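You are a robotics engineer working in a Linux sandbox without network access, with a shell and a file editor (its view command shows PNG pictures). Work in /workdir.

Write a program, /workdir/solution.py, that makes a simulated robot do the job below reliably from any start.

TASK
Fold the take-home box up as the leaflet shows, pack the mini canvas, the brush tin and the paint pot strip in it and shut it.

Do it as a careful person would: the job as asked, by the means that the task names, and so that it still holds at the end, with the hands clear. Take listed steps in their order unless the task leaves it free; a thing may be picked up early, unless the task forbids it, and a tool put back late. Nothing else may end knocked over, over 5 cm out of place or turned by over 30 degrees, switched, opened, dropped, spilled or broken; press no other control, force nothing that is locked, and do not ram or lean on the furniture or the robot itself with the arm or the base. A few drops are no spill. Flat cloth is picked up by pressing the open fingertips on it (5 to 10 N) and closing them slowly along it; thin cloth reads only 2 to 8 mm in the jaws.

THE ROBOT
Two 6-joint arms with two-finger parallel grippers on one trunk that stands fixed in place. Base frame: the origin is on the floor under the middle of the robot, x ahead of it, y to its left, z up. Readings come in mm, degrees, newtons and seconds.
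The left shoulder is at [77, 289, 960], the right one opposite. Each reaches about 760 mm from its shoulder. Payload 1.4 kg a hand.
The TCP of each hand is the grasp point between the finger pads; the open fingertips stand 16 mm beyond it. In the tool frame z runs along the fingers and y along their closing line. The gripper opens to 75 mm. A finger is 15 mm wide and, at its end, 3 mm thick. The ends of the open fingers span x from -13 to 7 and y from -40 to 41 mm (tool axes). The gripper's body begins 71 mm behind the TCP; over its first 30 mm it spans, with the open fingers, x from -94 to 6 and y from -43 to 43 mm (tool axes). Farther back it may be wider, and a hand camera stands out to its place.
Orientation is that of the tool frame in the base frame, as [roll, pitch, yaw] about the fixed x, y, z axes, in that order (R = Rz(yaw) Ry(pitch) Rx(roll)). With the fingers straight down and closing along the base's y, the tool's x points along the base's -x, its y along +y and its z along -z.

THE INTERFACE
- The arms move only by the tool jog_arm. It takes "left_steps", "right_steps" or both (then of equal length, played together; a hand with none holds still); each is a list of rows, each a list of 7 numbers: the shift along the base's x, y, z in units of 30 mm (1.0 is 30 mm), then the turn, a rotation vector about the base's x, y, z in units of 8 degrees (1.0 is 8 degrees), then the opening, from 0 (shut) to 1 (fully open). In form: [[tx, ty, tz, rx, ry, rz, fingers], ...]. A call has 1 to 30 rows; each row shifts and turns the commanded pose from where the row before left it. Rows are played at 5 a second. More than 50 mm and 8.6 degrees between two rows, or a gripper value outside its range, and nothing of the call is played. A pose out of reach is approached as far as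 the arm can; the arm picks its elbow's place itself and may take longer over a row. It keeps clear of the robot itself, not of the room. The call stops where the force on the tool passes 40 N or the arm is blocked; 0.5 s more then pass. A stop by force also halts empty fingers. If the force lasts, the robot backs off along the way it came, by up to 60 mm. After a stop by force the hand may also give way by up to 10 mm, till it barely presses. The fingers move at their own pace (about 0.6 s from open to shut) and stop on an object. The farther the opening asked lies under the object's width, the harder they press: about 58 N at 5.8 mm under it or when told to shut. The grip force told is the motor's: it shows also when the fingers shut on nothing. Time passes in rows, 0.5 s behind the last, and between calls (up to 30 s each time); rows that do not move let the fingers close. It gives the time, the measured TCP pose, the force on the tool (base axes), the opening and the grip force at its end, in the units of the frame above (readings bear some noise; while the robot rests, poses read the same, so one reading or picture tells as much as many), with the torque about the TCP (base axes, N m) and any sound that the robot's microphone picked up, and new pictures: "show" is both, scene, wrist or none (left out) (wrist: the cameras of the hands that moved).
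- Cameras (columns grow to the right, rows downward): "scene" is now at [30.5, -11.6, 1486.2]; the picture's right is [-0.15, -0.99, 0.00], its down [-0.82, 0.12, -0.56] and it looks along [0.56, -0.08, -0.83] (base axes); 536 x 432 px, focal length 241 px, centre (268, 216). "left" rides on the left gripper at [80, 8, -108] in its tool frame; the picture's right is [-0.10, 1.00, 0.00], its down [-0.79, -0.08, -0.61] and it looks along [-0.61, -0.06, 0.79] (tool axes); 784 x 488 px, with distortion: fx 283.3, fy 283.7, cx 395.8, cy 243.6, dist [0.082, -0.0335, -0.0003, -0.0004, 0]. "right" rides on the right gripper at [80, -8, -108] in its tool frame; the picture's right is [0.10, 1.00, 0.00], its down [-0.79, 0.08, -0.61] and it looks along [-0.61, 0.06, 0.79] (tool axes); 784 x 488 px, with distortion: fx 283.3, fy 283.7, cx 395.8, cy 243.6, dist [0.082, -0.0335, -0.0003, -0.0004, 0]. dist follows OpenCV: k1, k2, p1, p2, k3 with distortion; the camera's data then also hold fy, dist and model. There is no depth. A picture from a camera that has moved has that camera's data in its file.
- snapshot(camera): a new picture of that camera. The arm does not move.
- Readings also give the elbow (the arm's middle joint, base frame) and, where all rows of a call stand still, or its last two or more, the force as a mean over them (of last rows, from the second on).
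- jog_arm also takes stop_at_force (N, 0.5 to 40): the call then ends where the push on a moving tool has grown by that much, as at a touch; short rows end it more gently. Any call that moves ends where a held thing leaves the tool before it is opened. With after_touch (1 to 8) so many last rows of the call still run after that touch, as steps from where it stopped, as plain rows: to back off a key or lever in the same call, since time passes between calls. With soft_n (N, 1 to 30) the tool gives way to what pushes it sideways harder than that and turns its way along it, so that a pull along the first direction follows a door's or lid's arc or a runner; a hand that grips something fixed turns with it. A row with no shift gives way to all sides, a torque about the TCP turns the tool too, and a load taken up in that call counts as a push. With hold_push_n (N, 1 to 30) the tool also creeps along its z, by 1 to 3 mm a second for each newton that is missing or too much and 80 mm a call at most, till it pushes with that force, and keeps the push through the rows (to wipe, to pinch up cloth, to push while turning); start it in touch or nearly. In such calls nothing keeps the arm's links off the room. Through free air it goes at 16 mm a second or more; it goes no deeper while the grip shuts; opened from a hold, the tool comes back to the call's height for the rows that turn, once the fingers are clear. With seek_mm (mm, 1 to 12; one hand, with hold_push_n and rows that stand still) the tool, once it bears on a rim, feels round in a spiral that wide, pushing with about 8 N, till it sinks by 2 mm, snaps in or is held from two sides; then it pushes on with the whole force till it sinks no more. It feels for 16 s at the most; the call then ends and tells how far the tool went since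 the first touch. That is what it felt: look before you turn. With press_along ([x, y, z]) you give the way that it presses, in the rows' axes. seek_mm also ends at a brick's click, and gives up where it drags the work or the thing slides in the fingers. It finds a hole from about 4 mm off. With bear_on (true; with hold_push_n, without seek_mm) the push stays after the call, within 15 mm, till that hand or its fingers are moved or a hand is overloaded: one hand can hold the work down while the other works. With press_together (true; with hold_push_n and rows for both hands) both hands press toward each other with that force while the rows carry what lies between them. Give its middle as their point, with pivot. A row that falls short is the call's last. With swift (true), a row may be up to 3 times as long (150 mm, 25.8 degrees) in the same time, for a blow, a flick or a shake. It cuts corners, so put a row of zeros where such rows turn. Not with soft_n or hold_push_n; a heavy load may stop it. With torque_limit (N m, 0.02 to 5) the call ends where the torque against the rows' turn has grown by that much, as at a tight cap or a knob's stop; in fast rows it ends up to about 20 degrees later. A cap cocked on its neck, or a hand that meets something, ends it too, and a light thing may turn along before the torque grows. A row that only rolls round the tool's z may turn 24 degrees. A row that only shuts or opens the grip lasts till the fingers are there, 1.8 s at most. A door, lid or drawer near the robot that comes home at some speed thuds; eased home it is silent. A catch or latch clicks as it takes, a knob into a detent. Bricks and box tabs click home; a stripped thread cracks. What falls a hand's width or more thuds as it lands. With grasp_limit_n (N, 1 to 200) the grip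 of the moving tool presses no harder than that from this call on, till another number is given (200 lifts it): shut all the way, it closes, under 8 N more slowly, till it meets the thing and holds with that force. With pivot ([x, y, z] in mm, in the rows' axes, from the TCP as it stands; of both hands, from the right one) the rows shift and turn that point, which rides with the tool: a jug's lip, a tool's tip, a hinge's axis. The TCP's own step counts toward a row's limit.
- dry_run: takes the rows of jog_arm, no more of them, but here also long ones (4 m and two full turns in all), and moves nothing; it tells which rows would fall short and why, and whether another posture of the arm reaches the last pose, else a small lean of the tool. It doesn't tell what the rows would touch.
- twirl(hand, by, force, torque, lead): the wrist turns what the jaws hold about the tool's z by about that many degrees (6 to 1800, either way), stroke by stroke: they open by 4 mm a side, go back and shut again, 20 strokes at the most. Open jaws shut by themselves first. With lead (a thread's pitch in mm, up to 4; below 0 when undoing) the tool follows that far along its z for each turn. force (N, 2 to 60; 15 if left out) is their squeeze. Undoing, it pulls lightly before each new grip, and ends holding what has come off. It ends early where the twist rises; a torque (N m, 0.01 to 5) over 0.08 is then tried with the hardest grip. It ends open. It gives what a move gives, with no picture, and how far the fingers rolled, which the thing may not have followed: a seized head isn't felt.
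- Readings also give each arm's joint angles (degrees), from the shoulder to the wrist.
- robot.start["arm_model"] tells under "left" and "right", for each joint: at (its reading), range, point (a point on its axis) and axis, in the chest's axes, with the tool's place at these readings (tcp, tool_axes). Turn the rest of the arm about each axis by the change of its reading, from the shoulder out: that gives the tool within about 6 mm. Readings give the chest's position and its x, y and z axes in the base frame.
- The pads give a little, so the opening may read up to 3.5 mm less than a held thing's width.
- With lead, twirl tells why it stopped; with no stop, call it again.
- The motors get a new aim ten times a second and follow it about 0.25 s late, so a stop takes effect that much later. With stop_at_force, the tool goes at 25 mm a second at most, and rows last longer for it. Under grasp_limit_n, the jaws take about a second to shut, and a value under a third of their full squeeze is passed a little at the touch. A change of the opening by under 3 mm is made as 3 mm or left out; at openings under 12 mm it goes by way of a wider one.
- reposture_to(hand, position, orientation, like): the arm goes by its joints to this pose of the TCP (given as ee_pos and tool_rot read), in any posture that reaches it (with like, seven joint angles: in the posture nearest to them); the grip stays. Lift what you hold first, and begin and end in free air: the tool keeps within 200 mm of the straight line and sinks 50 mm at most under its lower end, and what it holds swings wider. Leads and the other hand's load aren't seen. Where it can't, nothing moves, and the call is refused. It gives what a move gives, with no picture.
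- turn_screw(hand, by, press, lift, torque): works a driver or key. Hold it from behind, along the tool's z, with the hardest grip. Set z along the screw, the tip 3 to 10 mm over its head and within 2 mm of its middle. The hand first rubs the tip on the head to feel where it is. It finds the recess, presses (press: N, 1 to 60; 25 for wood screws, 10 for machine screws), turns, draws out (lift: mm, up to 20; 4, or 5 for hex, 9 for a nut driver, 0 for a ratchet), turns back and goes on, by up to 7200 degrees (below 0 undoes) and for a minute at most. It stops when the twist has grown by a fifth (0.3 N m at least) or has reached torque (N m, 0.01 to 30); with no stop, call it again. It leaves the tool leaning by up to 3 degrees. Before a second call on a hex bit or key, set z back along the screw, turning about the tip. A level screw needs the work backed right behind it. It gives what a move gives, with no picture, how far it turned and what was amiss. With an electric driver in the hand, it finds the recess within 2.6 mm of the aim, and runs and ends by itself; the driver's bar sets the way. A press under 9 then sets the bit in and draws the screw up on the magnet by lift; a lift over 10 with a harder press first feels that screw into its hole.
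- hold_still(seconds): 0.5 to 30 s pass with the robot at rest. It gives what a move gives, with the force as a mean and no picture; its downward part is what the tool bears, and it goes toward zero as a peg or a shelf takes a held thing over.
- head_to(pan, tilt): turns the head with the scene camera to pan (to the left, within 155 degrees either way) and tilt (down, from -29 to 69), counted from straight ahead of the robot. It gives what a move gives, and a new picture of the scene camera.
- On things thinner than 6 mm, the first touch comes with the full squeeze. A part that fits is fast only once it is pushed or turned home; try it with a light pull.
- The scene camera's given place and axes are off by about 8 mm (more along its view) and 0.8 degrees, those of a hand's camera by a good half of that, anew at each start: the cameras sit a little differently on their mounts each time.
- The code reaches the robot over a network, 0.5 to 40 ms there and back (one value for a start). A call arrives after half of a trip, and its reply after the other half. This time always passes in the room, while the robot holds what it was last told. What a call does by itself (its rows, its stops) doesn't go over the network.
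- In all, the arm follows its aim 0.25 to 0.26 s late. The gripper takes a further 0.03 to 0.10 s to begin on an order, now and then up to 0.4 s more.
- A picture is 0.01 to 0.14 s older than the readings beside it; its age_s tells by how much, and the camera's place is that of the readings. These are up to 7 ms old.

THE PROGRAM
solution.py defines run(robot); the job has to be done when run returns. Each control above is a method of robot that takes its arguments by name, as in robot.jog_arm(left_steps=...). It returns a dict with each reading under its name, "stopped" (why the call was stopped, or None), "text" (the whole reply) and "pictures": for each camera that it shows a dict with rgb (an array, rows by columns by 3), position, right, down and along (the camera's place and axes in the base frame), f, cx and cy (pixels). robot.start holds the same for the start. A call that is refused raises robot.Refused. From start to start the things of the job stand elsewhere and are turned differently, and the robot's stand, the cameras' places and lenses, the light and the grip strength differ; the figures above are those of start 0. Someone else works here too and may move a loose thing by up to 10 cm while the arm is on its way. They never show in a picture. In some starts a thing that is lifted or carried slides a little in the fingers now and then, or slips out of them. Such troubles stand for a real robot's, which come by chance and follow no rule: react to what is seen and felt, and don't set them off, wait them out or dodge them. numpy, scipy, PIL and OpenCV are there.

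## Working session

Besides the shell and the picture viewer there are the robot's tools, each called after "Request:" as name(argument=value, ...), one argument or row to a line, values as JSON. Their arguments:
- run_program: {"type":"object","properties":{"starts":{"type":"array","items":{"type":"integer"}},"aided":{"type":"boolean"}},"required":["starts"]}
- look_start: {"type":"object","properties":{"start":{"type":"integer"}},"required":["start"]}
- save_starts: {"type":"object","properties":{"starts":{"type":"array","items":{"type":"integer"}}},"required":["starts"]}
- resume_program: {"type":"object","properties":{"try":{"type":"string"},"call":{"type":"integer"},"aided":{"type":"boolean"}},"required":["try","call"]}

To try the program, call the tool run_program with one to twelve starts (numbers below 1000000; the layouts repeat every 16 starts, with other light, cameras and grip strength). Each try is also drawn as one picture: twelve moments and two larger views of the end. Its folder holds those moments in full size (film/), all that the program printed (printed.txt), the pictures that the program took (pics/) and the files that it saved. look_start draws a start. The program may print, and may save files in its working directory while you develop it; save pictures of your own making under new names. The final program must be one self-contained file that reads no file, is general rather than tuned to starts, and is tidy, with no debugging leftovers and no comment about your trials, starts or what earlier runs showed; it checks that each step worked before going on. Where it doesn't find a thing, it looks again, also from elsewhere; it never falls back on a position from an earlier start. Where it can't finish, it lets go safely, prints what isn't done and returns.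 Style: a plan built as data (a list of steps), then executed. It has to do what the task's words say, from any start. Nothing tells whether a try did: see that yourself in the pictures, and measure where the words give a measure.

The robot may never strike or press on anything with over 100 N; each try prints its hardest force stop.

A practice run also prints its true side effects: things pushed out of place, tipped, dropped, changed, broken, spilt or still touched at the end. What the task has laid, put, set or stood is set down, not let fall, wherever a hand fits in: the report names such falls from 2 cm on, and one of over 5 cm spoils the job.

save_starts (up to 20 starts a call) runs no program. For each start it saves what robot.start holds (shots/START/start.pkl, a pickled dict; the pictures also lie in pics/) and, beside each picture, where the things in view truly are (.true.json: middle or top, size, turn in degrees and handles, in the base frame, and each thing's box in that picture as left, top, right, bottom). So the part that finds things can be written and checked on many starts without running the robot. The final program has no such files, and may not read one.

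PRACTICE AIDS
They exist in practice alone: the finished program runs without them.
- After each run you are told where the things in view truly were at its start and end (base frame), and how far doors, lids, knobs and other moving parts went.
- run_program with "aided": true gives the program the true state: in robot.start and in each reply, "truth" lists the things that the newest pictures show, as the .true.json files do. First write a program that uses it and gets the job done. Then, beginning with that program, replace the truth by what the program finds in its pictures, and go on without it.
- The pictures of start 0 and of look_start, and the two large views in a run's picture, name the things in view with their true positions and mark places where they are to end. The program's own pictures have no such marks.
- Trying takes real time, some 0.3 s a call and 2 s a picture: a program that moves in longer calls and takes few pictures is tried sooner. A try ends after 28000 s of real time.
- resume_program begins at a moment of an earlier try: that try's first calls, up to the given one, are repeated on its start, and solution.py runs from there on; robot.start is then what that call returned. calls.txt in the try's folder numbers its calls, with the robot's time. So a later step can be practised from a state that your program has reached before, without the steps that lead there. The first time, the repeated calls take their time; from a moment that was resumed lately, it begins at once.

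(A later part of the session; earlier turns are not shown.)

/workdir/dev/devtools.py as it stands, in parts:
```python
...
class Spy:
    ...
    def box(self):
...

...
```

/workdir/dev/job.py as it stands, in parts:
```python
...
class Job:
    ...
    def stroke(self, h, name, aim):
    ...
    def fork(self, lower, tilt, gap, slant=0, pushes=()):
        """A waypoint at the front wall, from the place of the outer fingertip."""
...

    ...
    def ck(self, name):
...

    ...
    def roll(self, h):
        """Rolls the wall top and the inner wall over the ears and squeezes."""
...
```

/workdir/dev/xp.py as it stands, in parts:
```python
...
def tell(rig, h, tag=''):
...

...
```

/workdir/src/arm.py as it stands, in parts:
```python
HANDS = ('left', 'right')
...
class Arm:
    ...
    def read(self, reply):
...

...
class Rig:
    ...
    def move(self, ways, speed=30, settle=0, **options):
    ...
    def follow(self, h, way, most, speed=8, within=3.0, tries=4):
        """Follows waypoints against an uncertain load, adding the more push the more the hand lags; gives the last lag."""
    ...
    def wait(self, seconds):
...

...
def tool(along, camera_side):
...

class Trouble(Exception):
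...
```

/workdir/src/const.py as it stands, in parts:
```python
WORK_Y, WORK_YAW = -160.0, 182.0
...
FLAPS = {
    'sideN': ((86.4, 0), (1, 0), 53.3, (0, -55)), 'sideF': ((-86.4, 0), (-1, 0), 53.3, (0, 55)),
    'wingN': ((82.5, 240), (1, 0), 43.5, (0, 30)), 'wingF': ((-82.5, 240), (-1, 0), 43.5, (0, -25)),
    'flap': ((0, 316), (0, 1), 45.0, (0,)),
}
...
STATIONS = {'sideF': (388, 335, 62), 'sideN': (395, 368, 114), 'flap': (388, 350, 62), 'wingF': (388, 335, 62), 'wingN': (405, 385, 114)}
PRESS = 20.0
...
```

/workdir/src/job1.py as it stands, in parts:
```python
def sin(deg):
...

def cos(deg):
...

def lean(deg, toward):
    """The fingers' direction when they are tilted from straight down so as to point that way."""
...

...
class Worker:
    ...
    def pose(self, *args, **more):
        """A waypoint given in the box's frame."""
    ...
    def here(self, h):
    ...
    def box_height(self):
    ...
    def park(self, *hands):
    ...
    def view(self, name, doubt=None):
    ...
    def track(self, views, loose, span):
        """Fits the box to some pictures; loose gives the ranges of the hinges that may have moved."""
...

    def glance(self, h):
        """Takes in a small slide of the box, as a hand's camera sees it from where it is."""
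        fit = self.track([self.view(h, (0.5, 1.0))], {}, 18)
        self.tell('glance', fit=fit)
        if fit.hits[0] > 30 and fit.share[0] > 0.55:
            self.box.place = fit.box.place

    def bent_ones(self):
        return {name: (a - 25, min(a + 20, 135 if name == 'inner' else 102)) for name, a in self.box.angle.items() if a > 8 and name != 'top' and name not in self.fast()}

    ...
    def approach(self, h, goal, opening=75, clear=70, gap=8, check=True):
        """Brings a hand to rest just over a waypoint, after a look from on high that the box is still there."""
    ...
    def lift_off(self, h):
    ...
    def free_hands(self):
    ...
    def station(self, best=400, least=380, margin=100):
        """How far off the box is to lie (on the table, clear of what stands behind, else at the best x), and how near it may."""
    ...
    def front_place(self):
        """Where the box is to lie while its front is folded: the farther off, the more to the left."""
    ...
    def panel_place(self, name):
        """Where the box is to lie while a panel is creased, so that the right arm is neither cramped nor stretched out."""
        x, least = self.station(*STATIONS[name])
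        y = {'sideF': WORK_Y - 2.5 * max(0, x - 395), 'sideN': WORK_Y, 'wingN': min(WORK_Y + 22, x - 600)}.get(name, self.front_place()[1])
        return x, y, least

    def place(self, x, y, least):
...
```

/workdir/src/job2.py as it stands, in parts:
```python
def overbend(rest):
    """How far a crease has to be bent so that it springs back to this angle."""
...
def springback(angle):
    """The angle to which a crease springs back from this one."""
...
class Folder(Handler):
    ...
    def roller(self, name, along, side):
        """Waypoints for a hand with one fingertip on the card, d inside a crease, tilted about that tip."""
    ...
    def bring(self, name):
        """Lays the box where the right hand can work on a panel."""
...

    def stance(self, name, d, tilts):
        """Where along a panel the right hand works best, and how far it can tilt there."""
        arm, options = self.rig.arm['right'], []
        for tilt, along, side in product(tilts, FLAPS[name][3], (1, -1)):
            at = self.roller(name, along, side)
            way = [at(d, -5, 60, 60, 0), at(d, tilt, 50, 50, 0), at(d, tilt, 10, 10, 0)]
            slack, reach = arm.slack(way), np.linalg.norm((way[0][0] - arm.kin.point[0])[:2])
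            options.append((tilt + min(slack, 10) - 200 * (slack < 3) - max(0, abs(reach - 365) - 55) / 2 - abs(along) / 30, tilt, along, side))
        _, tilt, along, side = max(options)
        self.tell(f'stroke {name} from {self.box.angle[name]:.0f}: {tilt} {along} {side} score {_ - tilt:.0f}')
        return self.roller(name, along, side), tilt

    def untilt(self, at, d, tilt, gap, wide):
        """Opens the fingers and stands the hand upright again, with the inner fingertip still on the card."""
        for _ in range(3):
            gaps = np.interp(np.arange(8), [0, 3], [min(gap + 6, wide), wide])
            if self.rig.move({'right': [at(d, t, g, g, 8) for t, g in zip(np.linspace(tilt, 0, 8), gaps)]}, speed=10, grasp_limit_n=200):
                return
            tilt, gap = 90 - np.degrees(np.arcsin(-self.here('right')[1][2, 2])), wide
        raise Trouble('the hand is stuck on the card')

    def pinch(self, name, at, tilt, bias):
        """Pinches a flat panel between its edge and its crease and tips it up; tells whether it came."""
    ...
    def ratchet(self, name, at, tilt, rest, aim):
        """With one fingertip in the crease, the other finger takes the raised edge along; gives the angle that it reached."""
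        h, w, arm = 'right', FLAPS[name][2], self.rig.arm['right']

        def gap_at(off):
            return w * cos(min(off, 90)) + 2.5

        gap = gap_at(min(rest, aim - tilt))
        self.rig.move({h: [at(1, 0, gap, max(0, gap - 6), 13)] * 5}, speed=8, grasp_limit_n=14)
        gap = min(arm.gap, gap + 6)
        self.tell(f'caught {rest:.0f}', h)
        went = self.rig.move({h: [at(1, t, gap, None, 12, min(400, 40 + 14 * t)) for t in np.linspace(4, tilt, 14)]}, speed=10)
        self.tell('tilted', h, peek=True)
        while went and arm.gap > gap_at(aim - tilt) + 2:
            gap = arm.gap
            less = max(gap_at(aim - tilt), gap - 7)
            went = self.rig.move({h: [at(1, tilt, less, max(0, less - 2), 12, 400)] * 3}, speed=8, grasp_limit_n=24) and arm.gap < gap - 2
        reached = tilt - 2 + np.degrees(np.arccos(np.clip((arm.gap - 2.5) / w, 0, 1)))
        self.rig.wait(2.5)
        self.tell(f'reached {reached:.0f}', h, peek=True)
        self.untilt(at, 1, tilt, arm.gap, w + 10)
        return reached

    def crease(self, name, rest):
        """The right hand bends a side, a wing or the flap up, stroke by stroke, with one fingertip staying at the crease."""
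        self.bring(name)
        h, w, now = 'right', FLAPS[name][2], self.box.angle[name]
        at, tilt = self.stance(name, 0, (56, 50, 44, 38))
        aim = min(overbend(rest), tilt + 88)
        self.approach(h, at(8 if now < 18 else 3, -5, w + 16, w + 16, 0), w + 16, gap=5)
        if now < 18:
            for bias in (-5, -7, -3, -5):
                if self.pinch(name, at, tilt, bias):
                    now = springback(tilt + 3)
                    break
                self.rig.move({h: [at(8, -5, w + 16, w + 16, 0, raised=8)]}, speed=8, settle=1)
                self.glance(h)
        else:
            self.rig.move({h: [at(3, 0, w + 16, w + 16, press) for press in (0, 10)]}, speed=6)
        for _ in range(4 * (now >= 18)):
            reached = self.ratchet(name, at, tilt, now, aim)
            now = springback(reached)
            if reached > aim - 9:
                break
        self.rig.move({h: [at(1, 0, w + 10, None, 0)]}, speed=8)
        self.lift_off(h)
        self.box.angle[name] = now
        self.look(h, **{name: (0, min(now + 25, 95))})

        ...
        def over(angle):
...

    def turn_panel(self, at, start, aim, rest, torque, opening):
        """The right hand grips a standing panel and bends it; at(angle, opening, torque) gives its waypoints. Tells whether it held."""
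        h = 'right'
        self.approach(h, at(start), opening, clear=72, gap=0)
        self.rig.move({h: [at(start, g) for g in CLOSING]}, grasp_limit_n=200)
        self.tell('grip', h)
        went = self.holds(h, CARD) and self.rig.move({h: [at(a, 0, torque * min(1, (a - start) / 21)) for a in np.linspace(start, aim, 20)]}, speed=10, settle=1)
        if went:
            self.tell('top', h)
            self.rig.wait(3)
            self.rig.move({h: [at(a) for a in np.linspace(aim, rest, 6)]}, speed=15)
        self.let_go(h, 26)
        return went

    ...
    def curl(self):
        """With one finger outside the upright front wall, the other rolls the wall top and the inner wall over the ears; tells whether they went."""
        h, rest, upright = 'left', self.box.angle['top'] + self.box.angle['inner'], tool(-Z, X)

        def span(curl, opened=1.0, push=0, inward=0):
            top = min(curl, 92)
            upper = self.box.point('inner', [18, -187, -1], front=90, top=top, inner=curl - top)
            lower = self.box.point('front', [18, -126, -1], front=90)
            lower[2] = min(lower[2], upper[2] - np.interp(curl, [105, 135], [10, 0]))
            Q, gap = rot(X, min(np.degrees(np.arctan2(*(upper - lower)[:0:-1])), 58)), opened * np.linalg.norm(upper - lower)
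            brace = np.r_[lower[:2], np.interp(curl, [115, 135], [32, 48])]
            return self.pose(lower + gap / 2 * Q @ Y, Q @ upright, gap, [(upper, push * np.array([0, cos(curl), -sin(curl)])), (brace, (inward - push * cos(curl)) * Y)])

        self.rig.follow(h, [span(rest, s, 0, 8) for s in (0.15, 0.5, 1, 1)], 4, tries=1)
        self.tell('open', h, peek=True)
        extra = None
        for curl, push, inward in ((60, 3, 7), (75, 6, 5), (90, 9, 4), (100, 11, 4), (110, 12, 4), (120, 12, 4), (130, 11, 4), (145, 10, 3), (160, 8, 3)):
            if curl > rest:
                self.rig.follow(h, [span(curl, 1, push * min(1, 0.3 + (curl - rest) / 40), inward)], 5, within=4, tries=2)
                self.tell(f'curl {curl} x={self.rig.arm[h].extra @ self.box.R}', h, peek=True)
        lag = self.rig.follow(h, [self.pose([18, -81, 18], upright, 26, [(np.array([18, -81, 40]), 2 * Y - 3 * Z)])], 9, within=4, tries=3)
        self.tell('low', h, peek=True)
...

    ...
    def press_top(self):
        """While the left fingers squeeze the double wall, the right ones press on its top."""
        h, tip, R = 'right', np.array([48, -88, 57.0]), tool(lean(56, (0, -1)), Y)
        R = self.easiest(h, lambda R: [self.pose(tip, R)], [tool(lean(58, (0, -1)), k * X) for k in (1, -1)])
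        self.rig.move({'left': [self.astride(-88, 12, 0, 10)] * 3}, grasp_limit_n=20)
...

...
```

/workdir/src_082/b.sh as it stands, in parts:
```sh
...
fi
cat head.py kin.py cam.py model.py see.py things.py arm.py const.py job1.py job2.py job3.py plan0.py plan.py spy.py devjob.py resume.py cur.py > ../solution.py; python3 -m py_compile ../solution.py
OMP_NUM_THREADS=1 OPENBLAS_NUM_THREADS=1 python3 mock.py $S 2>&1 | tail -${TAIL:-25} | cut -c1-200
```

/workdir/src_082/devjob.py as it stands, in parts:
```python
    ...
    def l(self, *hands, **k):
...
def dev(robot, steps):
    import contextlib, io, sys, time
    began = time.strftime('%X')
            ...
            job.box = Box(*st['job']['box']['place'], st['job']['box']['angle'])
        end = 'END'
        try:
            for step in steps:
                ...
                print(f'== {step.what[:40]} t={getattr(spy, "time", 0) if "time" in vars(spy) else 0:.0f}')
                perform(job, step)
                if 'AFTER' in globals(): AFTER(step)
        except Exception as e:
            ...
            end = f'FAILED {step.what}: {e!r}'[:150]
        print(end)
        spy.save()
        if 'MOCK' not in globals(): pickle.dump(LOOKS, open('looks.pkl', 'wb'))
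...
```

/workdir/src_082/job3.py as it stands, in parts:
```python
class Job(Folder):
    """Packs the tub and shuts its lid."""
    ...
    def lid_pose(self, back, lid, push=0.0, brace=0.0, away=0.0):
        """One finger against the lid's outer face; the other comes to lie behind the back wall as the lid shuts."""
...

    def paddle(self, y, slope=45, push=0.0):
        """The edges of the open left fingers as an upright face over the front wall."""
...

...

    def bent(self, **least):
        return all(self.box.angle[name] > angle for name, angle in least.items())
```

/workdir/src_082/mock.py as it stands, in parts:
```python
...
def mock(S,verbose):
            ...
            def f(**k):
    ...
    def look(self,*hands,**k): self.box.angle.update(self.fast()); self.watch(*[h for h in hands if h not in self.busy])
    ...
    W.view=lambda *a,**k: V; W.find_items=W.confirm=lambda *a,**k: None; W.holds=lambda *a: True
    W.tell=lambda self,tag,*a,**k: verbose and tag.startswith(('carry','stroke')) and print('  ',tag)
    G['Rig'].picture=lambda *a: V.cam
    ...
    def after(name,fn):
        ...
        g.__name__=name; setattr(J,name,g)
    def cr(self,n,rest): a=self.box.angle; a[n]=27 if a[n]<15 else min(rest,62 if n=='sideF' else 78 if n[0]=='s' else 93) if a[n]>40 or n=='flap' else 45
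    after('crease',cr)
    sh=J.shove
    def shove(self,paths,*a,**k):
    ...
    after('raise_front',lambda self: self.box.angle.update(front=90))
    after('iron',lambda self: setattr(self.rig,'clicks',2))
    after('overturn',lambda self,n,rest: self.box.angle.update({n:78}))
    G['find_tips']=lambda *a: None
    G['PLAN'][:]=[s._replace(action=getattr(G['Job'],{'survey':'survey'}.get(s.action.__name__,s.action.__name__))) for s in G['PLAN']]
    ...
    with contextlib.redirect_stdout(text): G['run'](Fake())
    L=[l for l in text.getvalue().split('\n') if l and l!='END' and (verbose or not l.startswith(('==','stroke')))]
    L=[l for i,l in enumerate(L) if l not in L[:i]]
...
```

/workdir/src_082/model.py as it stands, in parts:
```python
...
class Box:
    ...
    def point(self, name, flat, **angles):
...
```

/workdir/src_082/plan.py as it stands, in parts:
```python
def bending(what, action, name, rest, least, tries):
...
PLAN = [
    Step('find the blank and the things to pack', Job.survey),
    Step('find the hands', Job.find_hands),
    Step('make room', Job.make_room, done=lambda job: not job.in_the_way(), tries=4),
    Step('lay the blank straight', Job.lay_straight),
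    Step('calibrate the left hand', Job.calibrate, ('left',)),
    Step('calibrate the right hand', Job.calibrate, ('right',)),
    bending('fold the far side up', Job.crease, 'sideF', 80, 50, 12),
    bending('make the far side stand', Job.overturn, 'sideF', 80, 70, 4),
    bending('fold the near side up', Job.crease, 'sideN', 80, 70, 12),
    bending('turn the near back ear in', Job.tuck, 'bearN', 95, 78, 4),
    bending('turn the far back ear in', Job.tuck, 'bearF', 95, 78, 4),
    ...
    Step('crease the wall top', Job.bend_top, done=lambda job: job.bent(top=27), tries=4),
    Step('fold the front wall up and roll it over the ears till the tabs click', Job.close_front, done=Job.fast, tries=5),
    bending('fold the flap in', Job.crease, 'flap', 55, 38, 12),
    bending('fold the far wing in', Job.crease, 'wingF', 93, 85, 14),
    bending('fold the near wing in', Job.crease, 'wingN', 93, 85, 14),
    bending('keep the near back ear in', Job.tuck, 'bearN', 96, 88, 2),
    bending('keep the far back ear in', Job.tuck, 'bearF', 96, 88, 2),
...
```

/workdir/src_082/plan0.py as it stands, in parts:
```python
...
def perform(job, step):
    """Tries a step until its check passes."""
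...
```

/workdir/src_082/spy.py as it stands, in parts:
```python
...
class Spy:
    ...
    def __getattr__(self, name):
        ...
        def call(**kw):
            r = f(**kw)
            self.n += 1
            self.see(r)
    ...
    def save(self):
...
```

```bash
cd /workdir/src; python3 - <<'E'
s=open('job2.py').read()
s=s.replace('''        self.rig.follow(h, [span(rest, s, 0, 8) for s in (0.15, 0.5, 1, 1)], 4, tries=1)
''','''        self.rig.move({h: [span(rest, s, 0, 8) for s in (0.2, 0.4, 0.6, 0.8, 1, 1, 1)]}, speed=8)
''').replace("        extra = None\n","")
s=s.replace('''        h, tip, R = 'right', np.array([48, -88, 57.0]), tool(lean(56, (0, -1)), Y)
''','''        h, tip = 'right', np.array([48, -88, 57.0])
''')
open('job2.py','w').write(s)
s=open('job3.py').read()
a=s.index('    def paddle('); b=s.index('    def bent(')
s=s[:a]+'''    def fork(self, y, z, gap, inward=0.0, press=0.0):
        """The left fingers, leaning low and one over the other, with the upper tip at y and z."""
        upper, down = np.array([10, y, z]), -gap * np.array([0, cos(58), sin(58)])
        return self.pose(upper + down / 2, tool(lean(58, (0, 1)), X), gap, [(upper + down / 2, inward * Y), (upper, -press * Z)])

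    def see_lid(self):
        """Finds the half-shut lid and its flap with the left hand's camera and the head's."""
        self.box.angle['back'] = 89
        fit = self.track([self.view('left'), self.view('scene')], dict(lid=(40, 92), flap=(40, 100)), 18)
        self.tell('lid seen', fit=fit)
        self.box.place = fit.box.place
        self.box.angle.update({name: fit.box.angle[name] for name in ('lid', 'flap')})
        return self.box.angle['lid']

    def swing_lid(self):
        """The left fingers hold the tub by its front wall while the right hand pushes the back wall upright and the lid over."""
        self.approach('left', self.fork(-105, 64, 20), 20, clear=80, gap=0)
        self.rig.move({'left': [self.fork(-84, 64, 20)]}, speed=6, settle=1)
        self.rig.move({'left': [self.fork(-84, 55, 20), self.fork(-84, 55, 20, 0, 11), self.fork(-83, 55, 20, 3.5, 11)]}, speed=5)
        self.tell('fork', 'left', peek=True)
        back, lid = self.box.angle['back'], self.box.angle['lid']
        behind = max(0, self.box.point('flap', [0, 361, 0])[1] - self.box.point('flap', [0, 316, 0])[1]) + 18
        p, R = self.lid_pose(back, lid)[:2]
        self.approach('right', (p + self.box.R @ Y * behind, R), 75, clear=self.box_height() + 10, gap=0)
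        way = [*np.linspace((back, lid), (90, max(lid, 15)), 7), *np.linspace((90, max(lid, 15)), (90, max(lid, 40)), 5)[1:]]
        self.rig.move({'right': [self.lid_pose(b, l, np.interp(b + l, [back + lid, 116], [0, 3])) for b, l in way for _ in range(2)]}, speed=10)
        self.tell('over', 'right', peek=True)
        for lid in (50, 58, 65):
            self.rig.follow('right', [self.lid_pose(90, lid, 4.5, 1)], 5, within=3, tries=3)
            self.tell(f'L{lid} x={self.rig.arm["right"].extra @ self.box.R}', 'right', peek=True)
        self.box.angle.update(back=89, lid=65, bearN=90, bearF=90)

    def tuck_flap(self):
        """The upper left finger turns the flap in behind the front wall while the right hand brings the lid down."""
        h, aim = 'right', 65
        self.rig.move({'left': [self.fork(-84, 55, 20), self.fork(-88, 60, 20), self.fork(-122, 66, 20), self.fork(-125, 80, 33)]}, speed=10, settle=1)
        for _ in range(3):
            lid = self.see_lid()
            if 66 < lid < 74:
                break
            aim += np.clip(70.5 - lid, -8, 8)
            self.rig.follow(h, [self.lid_pose(90, aim, 4.5, 1)], 7, within=2, tries=3)
            self.tell(f'L{aim:.0f} x={self.rig.arm[h].extra @ self.box.R}', h, peek=True)
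        if not 62 < lid < 77:
            raise Trouble('the lid does not come down')
        start = self.box.angle['flap']
        face = [self.box.point('flap', [0, 346, -2], flap=a)[1:] for a in np.linspace(start, 104, 5)]
        self.rig.move({'left': [self.fork(face[0][0] - 10, face[0][1] + 5, 33)]}, speed=8, settle=1)
        self.rig.move({'left': [self.fork(*at, 33, 2 * k) for k, at in enumerate(face) for _ in range(2)],
                       h: [self.lid_pose(90, aim, 4.5 + k, 1 + k) for k in range(5) for _ in range(2)]}, speed=8)
        self.tell('pushed', 'left', peek=True)
        self.rig.follow('left', [self.fork(-74, max(face[-1][1] - 5, 64), 33, 8)], 6, tries=3)
        self.tell('in', 'left', peek=True)
        for lid, push, z in ((75, 11, 63), (79, 15, 59), (82, 20, 59)):
            self.rig.move({'left': [self.fork(-76, z, 33, 10)] * 4, h: [self.lid_pose(90, lid, push, 5)] * 4}, speed=6)
            self.tell(f'lid{lid}', h, peek=True)
        self.rig.move({'left': [self.fork(-84, 60, 33, 3), self.fork(-120, 66, 33)], h: [self.lid_pose(90, 86, 16)]}, speed=6)
        self.tell('out', h, peek=True)

    def shut_lid(self):
        """Brings the lid down with its wings inside the side walls and its flap behind the front wall, and presses it home."""
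        h, tip = 'right', np.array([10, -58, 57.0])
        self.free_hands()
        self.swing_lid()
        self.ck('l')  # DEV
        self.tuck_flap()
        self.rig.move({h: [self.lid_pose(90, 91, 18)] * 4}, speed=8)
        self.tell('home', h, peek=True)
        self.rig.move({'left': [self.fork(-120, 105, 0), self.fork(-58, 100, 0), self.fork(-58, 57, 0)] + [self.fork(-58, 57, 0, 0, 12)] * 3}, speed=10)
        self.tell('pressed', 'left', peek=True)
        self.rig.wait(4)
        self.rig.move({h: [self.lid_pose(90, 90), self.lid_pose(90, 90, away=70)], 'left': [self.fork(-58, 57, 0), self.fork(-58, 110, 0)]}, speed=8)
        self.box.angle.update(back=89, lid=90, flap=88, bearN=90, bearF=90)
        self.park(*HANDS)
        self.rig.wait(8)
        self.look('left', back=(30, 91), lid=(0, 98))

'''+s[b:]
s=s.replace("        h, tip = 'right', np.array([10, -58, 57.0])\n","        h = 'right'\n")
open('job3.py','w').write(s)

s=open('plan.py').read()
s=s.replace('''    bending('fold the far side up', Job.crease, 'sideF', 80, 50, 12),
    bending('make the far side stand', Job.overturn, 'sideF', 80, 70, 4),
    bending('fold the near side up', Job.crease, 'sideN', 80, 70, 12),
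''','''    bending('fold the far side up', Job.crease, 'sideF', 75, 68, 5),
    bending('fold the near side up', Job.crease, 'sideN', 75, 68, 5),
''')
s=s.replace('''    bending('fold the flap in', Job.crease, 'flap', 55, 38, 12),
    bending('fold the far wing in', Job.crease, 'wingF', 93, 85, 14),
    bending('fold the near wing in', Job.crease, 'wingN', 93, 85, 14),
''','''    bending('fold the flap in', Job.crease, 'flap', 70, 58, 5),
    bending('fold the far wing up', Job.crease, 'wingF', 80, 64, 5),
    bending('fold the far wing in', Job.fold_over, 'wingF', 95, 87, 3),
    bending('fold the near wing up', Job.crease, 'wingN', 80, 64, 5),
    bending('fold the near wing in', Job.fold_over, 'wingN', 95, 87, 3),
''')
s=s.replace("done=Job.fast, tries=5)","done=Job.fast, tries=3)")
open('plan.py','w').write(s)

s=open('devjob.py').read()
s=s.replace('''                perform(job, step)
''','''                now = vars(spy).get('time', 0)
                if 'SKIP' in globals() and SKIP(step, now, job):
                    print('skipped'); continue
                try:
                    perform(job, step)
                except Trouble as e:
                    if not re.search(globals().get('GO_ON', 'xxx'), step.what): raise
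                    print(f'FAILED but going on: {e}'); fails.append(step.what[:22])
''').replace("        end = 'END'\n","        end, fails = 'END', []\n").replace("import contextlib, io, sys, time","import contextlib, io, sys, time, re").replace("        print(end)\n        spy.save()","        end += f' {fails} t={vars(spy).get(\"time\", 0):.0f}'\n        print(end)\n        spy.save()")
s+='''
def VARIANT(job):
    job.pinches = getattr(job, 'pinches', int(job.rig.robot.start['left_ee_pos'][0])) + 1
    return job.pinches % 2
'''
open('devjob.py','w').write(s)

s=open('spy.py').read()
s=s.replace("            r = f(**kw)\n","            if vars(self).get('time', 0) > globals().get('CAP', 1e9): raise SystemError('time cap')\n            r = f(**kw)\n")
open('spy.py','w').write(s)

s=open('mock.py').read()
a=s.index("    def cr(self,n,rest)"); b=s.index("    sh=J.shove")
s=s[:a]+"    W.glance=lambda *a: None\n    def sl(self): self.box.angle.update(lid=70); return 70\n    J.see_lid=sl\n"+s[b:]
s=s.replace("    after('overturn',lambda self,n,rest: self.box.angle.update({n:78}))\n","")
s=s.replace("after('iron',lambda self: setattr(self.rig,'clicks',2))","after('press_top',lambda self: setattr(self.rig,'clicks',2))")
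s=s.replace("if l and l!='END'","if l and not l.startswith('END')")
open('mock.py','w').write(s)
E
S="3 0" V=1 TAIL=100 ./b.sh - <<'E'
def run(robot):
    dev(robot, PLAN)
E
```

```text
== find the blank and the things to pack t=0
== find the hands t=0
== make room t=0
   carry left (0, 15, 0, 180) to [ 285.  190. -109.]
== lay the blank straight t=0
== calibrate the left hand t=0
== calibrate the right hand t=0
== fold the far side up t=0
   stroke sideF from 0: 56 55 1 score -9
== fold the near side up t=0
   stroke sideN from 0: 44 -55 -1 score -6
== turn the near back ear in t=0
== turn the far back ear in t=0
== turn the far front ear in t=0
  near: turn the far front ear in [('r cam other-body', 5)]
== turn the near front ear in t=0
== crease the wall top t=0
== fold the front wall up and roll it over  t=0
  near: fold the front wall up and r [('r fing other-body', -15), ('r body other-body', -7), ('r fing other-fing', 4)]
== fold the flap in t=0
   stroke flap from 0: 56 0 1 score 10
== fold the far wing up t=0
   stroke wingF from 0: 50 -25 1 score 4
== fold the far wing in t=0
   stroke wingF from 77: 40 0 1 score 10
== fold the near wing up t=0
   stroke wingN from 0: 44 30 1 score -17
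  near: fold the near wing up [('r body flap', 6), ('r fing flap', 6)]
== fold the near wing in t=0
   stroke wingN from 73: 40 0 -1 score -1
== keep the near back ear in t=0
== keep the far back ear in t=0
== bring the tub within reach of both hands t=0
== pack the brush tin t=0
   carry left (0, -8, 0, 0) to [ 371. -103.  267.]
== pack the mini canvas t=0
   carry left (0, -15, 8, 180) to [ 423. -106.  447.]
== pack the paint pot strip t=0
   carry right (0, -15, 8, 180) to [ 331. -101.  267.]
== fold the back wall up t=0
== shut the lid t=0
  near: shut the lid [('r fing flap', 6)]
mock 3: sim 974s cpu 18.6s
== find the blank and the things to pack t=0
== find the hands t=0
== make room t=0
   carry left (0, 0, 0, 180) to [484. 213. 136.]
   carry left (0, 0, 0, 180) to [404. 223. -96.]
   shoved brush tin
   carry left (0, -30, 0, 0) to [574. 233. -51.]
== lay the blank straight t=0
== calibrate the left hand t=0
== calibrate the right hand t=0
== fold the far side up t=0
   stroke sideF from 0: 56 0 -1 score -24
== fold the near side up t=0
   stroke sideN from 0: 38 0 1 score -201
   stroke sideN from 18: 38 0 1 score -201
Traceback (most recent call last):
  File "solution.py", line 2032, in dev
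    perform(job, step)
    ~~~~~~~^^^^^^^^^^^
  File "solution.py", line 1871, in perform
    raise Trouble(trouble)
x.Trouble: it did not come out right
FAILED fold the near side up: Trouble('it did not come out right') [] t=0
mock 0: sim 372s cpu 10.7s
```

```bash
cd /workdir/src; python3 - <<'E'
s=open('job2.py').read()
a=s.index('    def stance('); b=s.index('    def untilt(')
s=s[:a]+'''    def most_tilt(self, at, d, tilts):
        """The first of these tilts that the right arm can reach, and the room that its joints keep then."""
        for tilt in tilts:
            slack = self.rig.arm['right'].slack([at(d, -5, 60, 60, 0), at(d, tilt, 50, 50, 0), at(d, tilt, 15, 15, 0)])
            if slack > 3:
                break
        return tilt, slack

    def stance(self, name, d, tilts):
        """Where along a panel the right hand works best, and how far it can tilt there."""
        options = []
        for along, side in product(FLAPS[name][3], (1, -1)):
            at = self.roller(name, along, side)
            tilt, slack = self.most_tilt(at, d, tilts)
            reach = np.linalg.norm((at(d, 0, 60, 60, 0)[0] - self.rig.arm['right'].kin.point[0])[:2])
            options.append((tilt + min(slack, 10) - max(0, 275 - reach, (reach - 440) / 3) - abs(along) / 30, tilt, along, side))
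        _, tilt, along, side = max(options)
        self.tell(f'stroke {name} from {self.box.angle[name]:.0f}: {tilt} {along} {side} score {_ - tilt:.0f}')
        return self.roller(name, along, side), tilt

'''+s[b:]
a=s.index('    def crease('); b=s.index('    def turn_panel(')
s=s[:a]+'''    def roll(self, name, at, start, aim):
        """One fingertip holds the card down well inside the crease while the other finger rolls the raised panel over."""
        h, w, arm = 'right', FLAPS[name][2], self.rig.arm['right']
        d = min(w - 5, 64 - w * cos(start))
        tilt, _ = self.most_tilt(at, d, (44, 40, 35, 30, 25, 20))
        height = min(w * sin(start), w * sin(66) - d * sin(tilt))

        def rolled(phi):
            off = np.degrees(np.arcsin((height + d * sin(phi)) / w))
            return phi + off, min(75, w * cos(off) + d * cos(phi) + 1.4 * sin(off))

        gap = rolled(0)[1]
        way = [at(d, 0, 75, 75, 0, raised=5), at(d, 0, 75, 75, 0), at(d, 0, 75, 75, PRESS)] + [at(d, 0, gap, gap - 4, PRESS, 0, 2.5)] * 5
        for phi in np.linspace(4, tilt, 13):
            angle, gap = rolled(phi)
            way.append(at(d, phi, gap, gap - 3, PRESS, np.clip(60 + 15 * (angle - start), 0, 280), 5))
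        went = self.rig.move({h: way}, speed=8, grasp_limit_n=9) and angle - tilt > 45
        self.tell(f'rolled {tilt} d{d:.0f} to {angle:.0f} g{gap:.0f}', h, peek=True)
        over = min(aim - tilt - 90, np.degrees(np.arcsin(max(0, d * cos(tilt) - 4) / w)))
        last = d * cos(tilt) - w * sin(over) + 1.4 if over < 0 else (1.4 + d * cos(tilt + over) - 3.3 * sin(tilt + over)) / cos(over)
        while went and arm.gap > last:
            gap = arm.gap
            less = max(last, gap - 5)
            went = self.rig.move({h: [at(d, tilt, less, max(0, less - 3), PRESS, 280, 5 * min(1, less / 25))] * 3}, speed=8) and arm.gap < gap - 2
        self.rig.wait(2.5)
        self.tell(f'closed g{last:.0f}', h, peek=True)
        self.untilt(at, d, tilt, arm.gap, 75)
        self.rig.move({h: [at(d, 0, 75, 75, 0, raised=8)]}, speed=8, settle=1)

    def crease(self, name, rest):
        """The right hand bends a side, a wing or the flap up against the table, stroke by stroke."""
        self.bring(name)
        h, wide, angle = 'right', FLAPS[name][2] + 16, self.box.angle[name]
        at, tilt = self.stance(name, 0, (56, 50, 44, 40, 35, 30))
        self.approach(h, at(8 if angle < 13 else 4, -5, wide, wide, 0), wide, gap=5)
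        for bias in (-5, -7, -3, -5) if angle < 13 else ():
            if self.pinch(name, at, tilt, bias):
                angle = springback(tilt + 4)
                break
            self.rig.move({h: [at(8, -5, wide, wide, 0, raised=8)]}, speed=8, settle=1)
            self.glance(h)
        for _ in range(4):
            if not 13 <= angle < min(rest, springback(tilt + 88) if tilt >= 50 else rest) - 6:
                break
            if tilt >= 50:
                angle = springback(self.ratchet(name, at, tilt, angle, min(overbend(rest), tilt + 90)))
            else:
                self.rig.move({h: [at(4, 0, wide, wide, 0, raised=8)]}, speed=8) if _ == 0 else None
                self.roll(name, at, angle, overbend(rest))
                angle = self.glance(h, **{name: (angle - 5, 95)})
        self.rig.move({h: [self.here(h)]}, speed=8)
        self.lift_off(h)
        self.box.angle[name] = angle
        self.look(h, **{name: (0, min(angle + 22, 97))})

    def fold_over(self, name, rest):
        """One fingertip holds the lid down while the other turns a standing wing over till it lies almost flat on it."""
        self.bring(name)
        h, start = 'right', self.box.angle[name]
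        d = min(52, 66 - FLAPS[name][2] * cos(start))
        at, tilt = self.stance(name, d, (39, 35, 31, 27, 23))
        r = d * sin(tilt) + 2

        def over(angle):
            x, z = d + r * cos(angle) + 1.4 * sin(angle), r * sin(angle) - 1.4 * cos(angle) - 2.5
            gap, push = min(75, np.hypot(x, z)), np.interp(angle, [start - 15, 140], [0, 330 / r])
            return at(d, np.degrees(np.arctan2(z, x)), gap, gap - 1.5, 17, push * (d * cos(angle) + r), 3 * sin(angle))

        self.approach(h, at(d, 0, 75, 75, 0), 75, gap=5)
        self.rig.move({h: [at(d, 0, 75, 75, 0), at(d, 0, 75, 75, 17), at(d, 10, 75, 75, 17)]}, speed=6, grasp_limit_n=200)
        for angles in np.split(np.linspace(min(start, 80) - 15, overbend(rest), 15), 3):
            self.rig.move({h: [over(a) for a in np.repeat(angles, 2)]}, speed=6)
            self.tell(f'over {angles[-1]:.0f}', h, peek=True)
        self.rig.wait(3.5)
        self.untilt(at, d, 16, self.rig.arm[h].gap, 75)
        self.rig.move({h: [at(d - 5, 0, 75, 75, 0, raised=4)]}, speed=8)
        self.lift_off(h)
        self.box.angle[name] = rest - 3
        self.look(h, **{name: (min(start, 80) - 5, 104)})

'''+s[b:]
s=s.replace('''                self.rig.move({h: [at(4, 0, wide, wide, 0, raised=8)]}, speed=8) if _ == 0 else None
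''','')
s=s.replace('''        gap = gap_at(min(rest, aim - tilt))
        self.rig.move({h: [at(1, 0, gap, max(0, gap - 6), 13)] * 5}, speed=8, grasp_limit_n=14)
''','''        gap = gap_at(min(rest, aim - tilt))
        self.rig.move({h: [at(2, 0, arm.opening, None, 11)] + [at(1, 0, gap, max(0, gap - 6), 13)] * 5}, speed=8, grasp_limit_n=14)
''')
open('job2.py','w').write(s)

s=open('job1.py').read()
a=s.index('    def glance('); b=s.index('    def bent_ones(')
s=s[:a]+'''    def glance(self, h, **loose):
        """Takes in a slide of the box with a hand staying where it is; gives the angle of the hinge that may have moved."""
        fit = self.track([self.view(h, (0.5, 1.0)), self.view('scene', (0.1, 2.0))], loose, 30)
        self.tell('glance', fit=fit)
        if fit.hits[0] < 30 or fit.share[0] < 0.5:
            raise Trouble('the box is not where it was')
        self.box.place = fit.box.place
        self.box.angle.update({name: fit.box.angle[name] for name in loose})
        return next((fit.box.angle[name] for name in loose), None)

'''+s[b:]
s=s.replace('''        y = {'sideF': WORK_Y - 2.5 * max(0, x - 395), 'sideN': WORK_Y, 'wingN': min(WORK_Y + 22, x - 600)}.get(name, self.front_place()[1])
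        return x, y, least
''','''        if name.startswith('side'):
            return x, WORK_Y - 2.5 * max(0, self.station(*STATIONS['sideF'])[0] - 395), least
        return x, min(self.front_place()[1], x - 600 if name == 'wingN' else 0), least
''')
open('job1.py','w').write(s)
s=open('const.py').read()
s=s.replace("53.3, (0, -55))","53.3, (0, -55, 55))")
open('const.py','w').write(s)
s=open('mock.py').read()
s=s.replace("    W.glance=lambda *a: None\n","    def gl(self,h,**l):\n        for n in l: a=self.box.angle[n]=39 if l[n][0]<30 else 67 if l[n][0]<50 else 77; return a\n    W.glance=gl\n")
s=s.replace("tag.startswith(('carry','stroke'))","tag.startswith(('stroke','rolled'))")
s=s.replace("(verbose or not l.startswith(('==','stroke')))","not l.startswith('==')")
open('mock.py','w').write(s)
E
S="3 0 6 1" V=1 TAIL=100 ./b.sh - <<'E'
def run(robot):
    dev(robot, PLAN)
E
```

```text
   stroke sideF from 0: 56 55 1 score 3
   stroke sideN from 0: 44 -55 -1 score 2
   rolled 40 d15 to 73 g56
   rolled 40 d23 to 104 g42
   rolled 35 d43 to 101 g58
  near: turn the far front ear in [('r cam other-body', 5)]
  near: fold the front wall up and r [('r fing other-body', -15), ('r body other-body', -7), ('r fing other-fing', 4)]
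   stroke flap from 0: 56 0 1 score 10
   stroke wingF from 0: 56 0 1 score 4
   stroke wingF from 80: 39 0 1 score 10
   stroke wingN from 0: 44 30 1 score -1
   rolled 40 d24 to 86 g49
   rolled 35 d30 to 101 g44
   rolled 35 d38 to 101 g51
  near: fold the near wing up [('r fing flap', 6)]
   stroke wingN from 77: 39 0 -1 score 5
  near: shut the lid [('r fing flap', 6)]
mock 3: sim 1048s cpu 21.2s
   shoved brush tin
   stroke sideF from 0: 56 0 -1 score -6
   stroke sideN from 0: 35 0 1 score 7
   rolled 35 d13 to 60 g59
   rolled 30 d23 to 87 g50
   rolled 30 d43 to 96 g60
  near: turn the far front ear in [('r cam other-body', 5)]
  near: fold the front wall up and r [('r fing other-body', -15), ('r body other-body', -7), ('r fing other-fing', 4)]
   stroke flap from 0: 56 0 1 score 10
   stroke wingF from 0: 56 0 1 score -6
   stroke wingF from 80: 39 0 1 score 10
   stroke wingN from 0: 30 0 1 score 10
   rolled 30 d22 to 59 g58
   rolled 25 d30 to 91 g46
   rolled 25 d38 to 91 g54
   stroke wingN from 77: 23 0 1 score 9
  near: shut the lid [('r fing flap', 6)]
mock 0: sim 1203s cpu 35.9s
   stroke sideF from 0: 56 55 -1 score 3
  near: fold the far side up [('r fing BACK', 7)]
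   stroke sideN from 0: 30 -55 -1 score -0
   rolled 40 d12 to 62 g59
   rolled 40 d23 to 104 g42
   rolled 35 d43 to 101 g58
  near: turn the far front ear in [('r cam other-body', 5)]
  near: turn the near front ear in [('r body other-cam', 0)]
  near: fold the front wall up and r [('r fing other-body', -15), ('r body other-body', -7), ('r fing other-fing', 4)]
   stroke flap from 0: 56 0 1 score 10
   stroke wingF from 0: 56 -25 -1 score 6
   stroke wingF from 80: 39 0 1 score 10
   stroke wingN from 0: 44 0 1 score 3
   rolled 40 d24 to 86 g49
   rolled 40 d30 to 106 g42
   rolled 40 d38 to 106 g48
   stroke wingN from 77: 35 0 1 score 8
  near: shut the lid [('r fing flap', 6)]
mock 6: sim 1052s cpu 23.7s
   stroke sideF from 0: 56 55 -1 score 2
   stroke sideN from 0: 40 -55 -1 score 3
   rolled 35 d14 to 64 g59
   rolled 35 d23 to 96 g46
   rolled 30 d43 to 96 g60
  near: turn the far front ear in [('r cam other-body', 5)]
  near: fold the front wall up and r [('r fing other-body', -15), ('r body other-body', -7), ('r fing other-fing', 4)]
   stroke flap from 0: 56 0 1 score 10
   stroke wingF from 0: 56 -25 1 score 3
   stroke wingF from 80: 39 0 1 score 10
   stroke wingN from 0: 40 0 1 score 5
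   rolled 35 d23 to 74 g53
   rolled 35 d30 to 101 g44
   rolled 35 d38 to 101 g51
   stroke wingN from 77: 35 0 -1 score 5
  near: shut the lid [('r fing flap', 6)]
mock 1: sim 1082s cpu 26.2s
```

```bash
cd /workdir/src; wc -l *.py; cat b.sh; cat const.py
```

```text
   348 arm.py
    48 cam.py
    23 const.py
     2 cur.py
    84 devjob.py
     5 head.py
   471 job1.py
   388 job2.py
   147 job3.py
    71 kin.py
    18 lk.py
    26 load.py
   110 mock.py
    77 model.py
    31 plan.py
    19 plan0.py
    16 pz.py
     1 resume.py
   240 see.py
    13 sm.py
    63 spy.py
    13 st.py
    12 stops.py
    16 t1.py
    19 t2.py
    16 t3.py
    76 things.py
  2353 total
#!/bin/bash
# b.sh "RUN:start:CK ..."|-  < run-body ; S="layouts for the mock"
cd /workdir/src; cat > cur.py
if [ "$1" = "-" ]; then echo > resume.py; else python3 - $1 <<'P'
import sys,glob,base64,zlib,pickle
out=[]
for spec in sys.argv[1:]:
    r=spec.split(':'); d=glob.glob(f'/workdir/runs/{int(r[0]):03d}_start{r[1]}')[0]
    b=open(f'{d}/ck_{r[2]}.pkl','rb').read()
    out.append(base64.b64encode(zlib.compress(b)).decode())
    print(d.split('/')[-1],'call',pickle.loads(b)['n'])
open('resume.py','w').write('RESUME = %r\n'%out)
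P
fi
cat head.py kin.py cam.py model.py see.py things.py arm.py const.py job1.py job2.py job3.py plan0.py plan.py spy.py devjob.py resume.py cur.py > ../solution.py; python3 -m py_compile ../solution.py
OMP_NUM_THREADS=1 OPENBLAS_NUM_THREADS=1 python3 mock.py $S 2>&1 | tail -${TAIL:-25} | cut -c1-200
WORK_Y, WORK_YAW = -160.0, 182.0
# Where the hands look at the flat blank from: place in its frame, outward tilt, roll.
SIGHTINGS = {
    'right': [((20, 100, 100), 10, 0), ((60, 0, 90), 25, 70), ((20, 30, 90), 15, -70), ((60, 160, 90), -10, 0)],
    'left': [((30, -20, 110), 0, -30), ((20, -70, 100), 15, -90), ((60, -70, 90), 5, 30), ((70, -130, 90), 0, -30)],
}

PACK_Y = -90.0
# Panels that are creased against the table: a point on the hinge, way out from it, width, and places along it for the fingers.
FLAPS = {
    'sideN': ((86.4, 0), (1, 0), 53.3, (0, -55, 55)), 'sideF': ((-86.4, 0), (-1, 0), 53.3, (0, 55)),
    'wingN': ((82.5, 240), (1, 0), 43.5, (0, 30)), 'wingF': ((-82.5, 240), (-1, 0), 43.5, (0, -25)),
    'flap': ((0, 316), (0, 1), 45.0, (0,)),
}
# Where the box lies for that: its best x, its least x, and how far it keeps in from the table's edge.
STATIONS = {'sideF': (388, 335, 62), 'sideN': (395, 368, 114), 'flap': (388, 350, 62), 'wingF': (388, 335, 62), 'wingN': (405, 385, 114)}
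PRESS = 20.0
# Where the things go in the box (x in its frame).
SLOTS = {'brush tin': 13.0, 'mini canvas': -39.0, 'paint pot strip': 53.0}
# Ways to grip a thing, the plainest first: askew to it, pitched along it, rolled, the hand's way round.
GRIPS = sorted(product((0, 15, -15, 30, -30, 45, -45), (0, 8, -8, 15, -15, 22, -22, 30, -30, 37, -37), (0, 8, -8), (0, 180)),
               key=lambda g: 0.7 * abs(g[0]) + abs(g[1]) + 2 * abs(g[2]))
CLOSING = (60, 50, 40, 30, 22, 15, 8, 0, 0, 0, 0)
```

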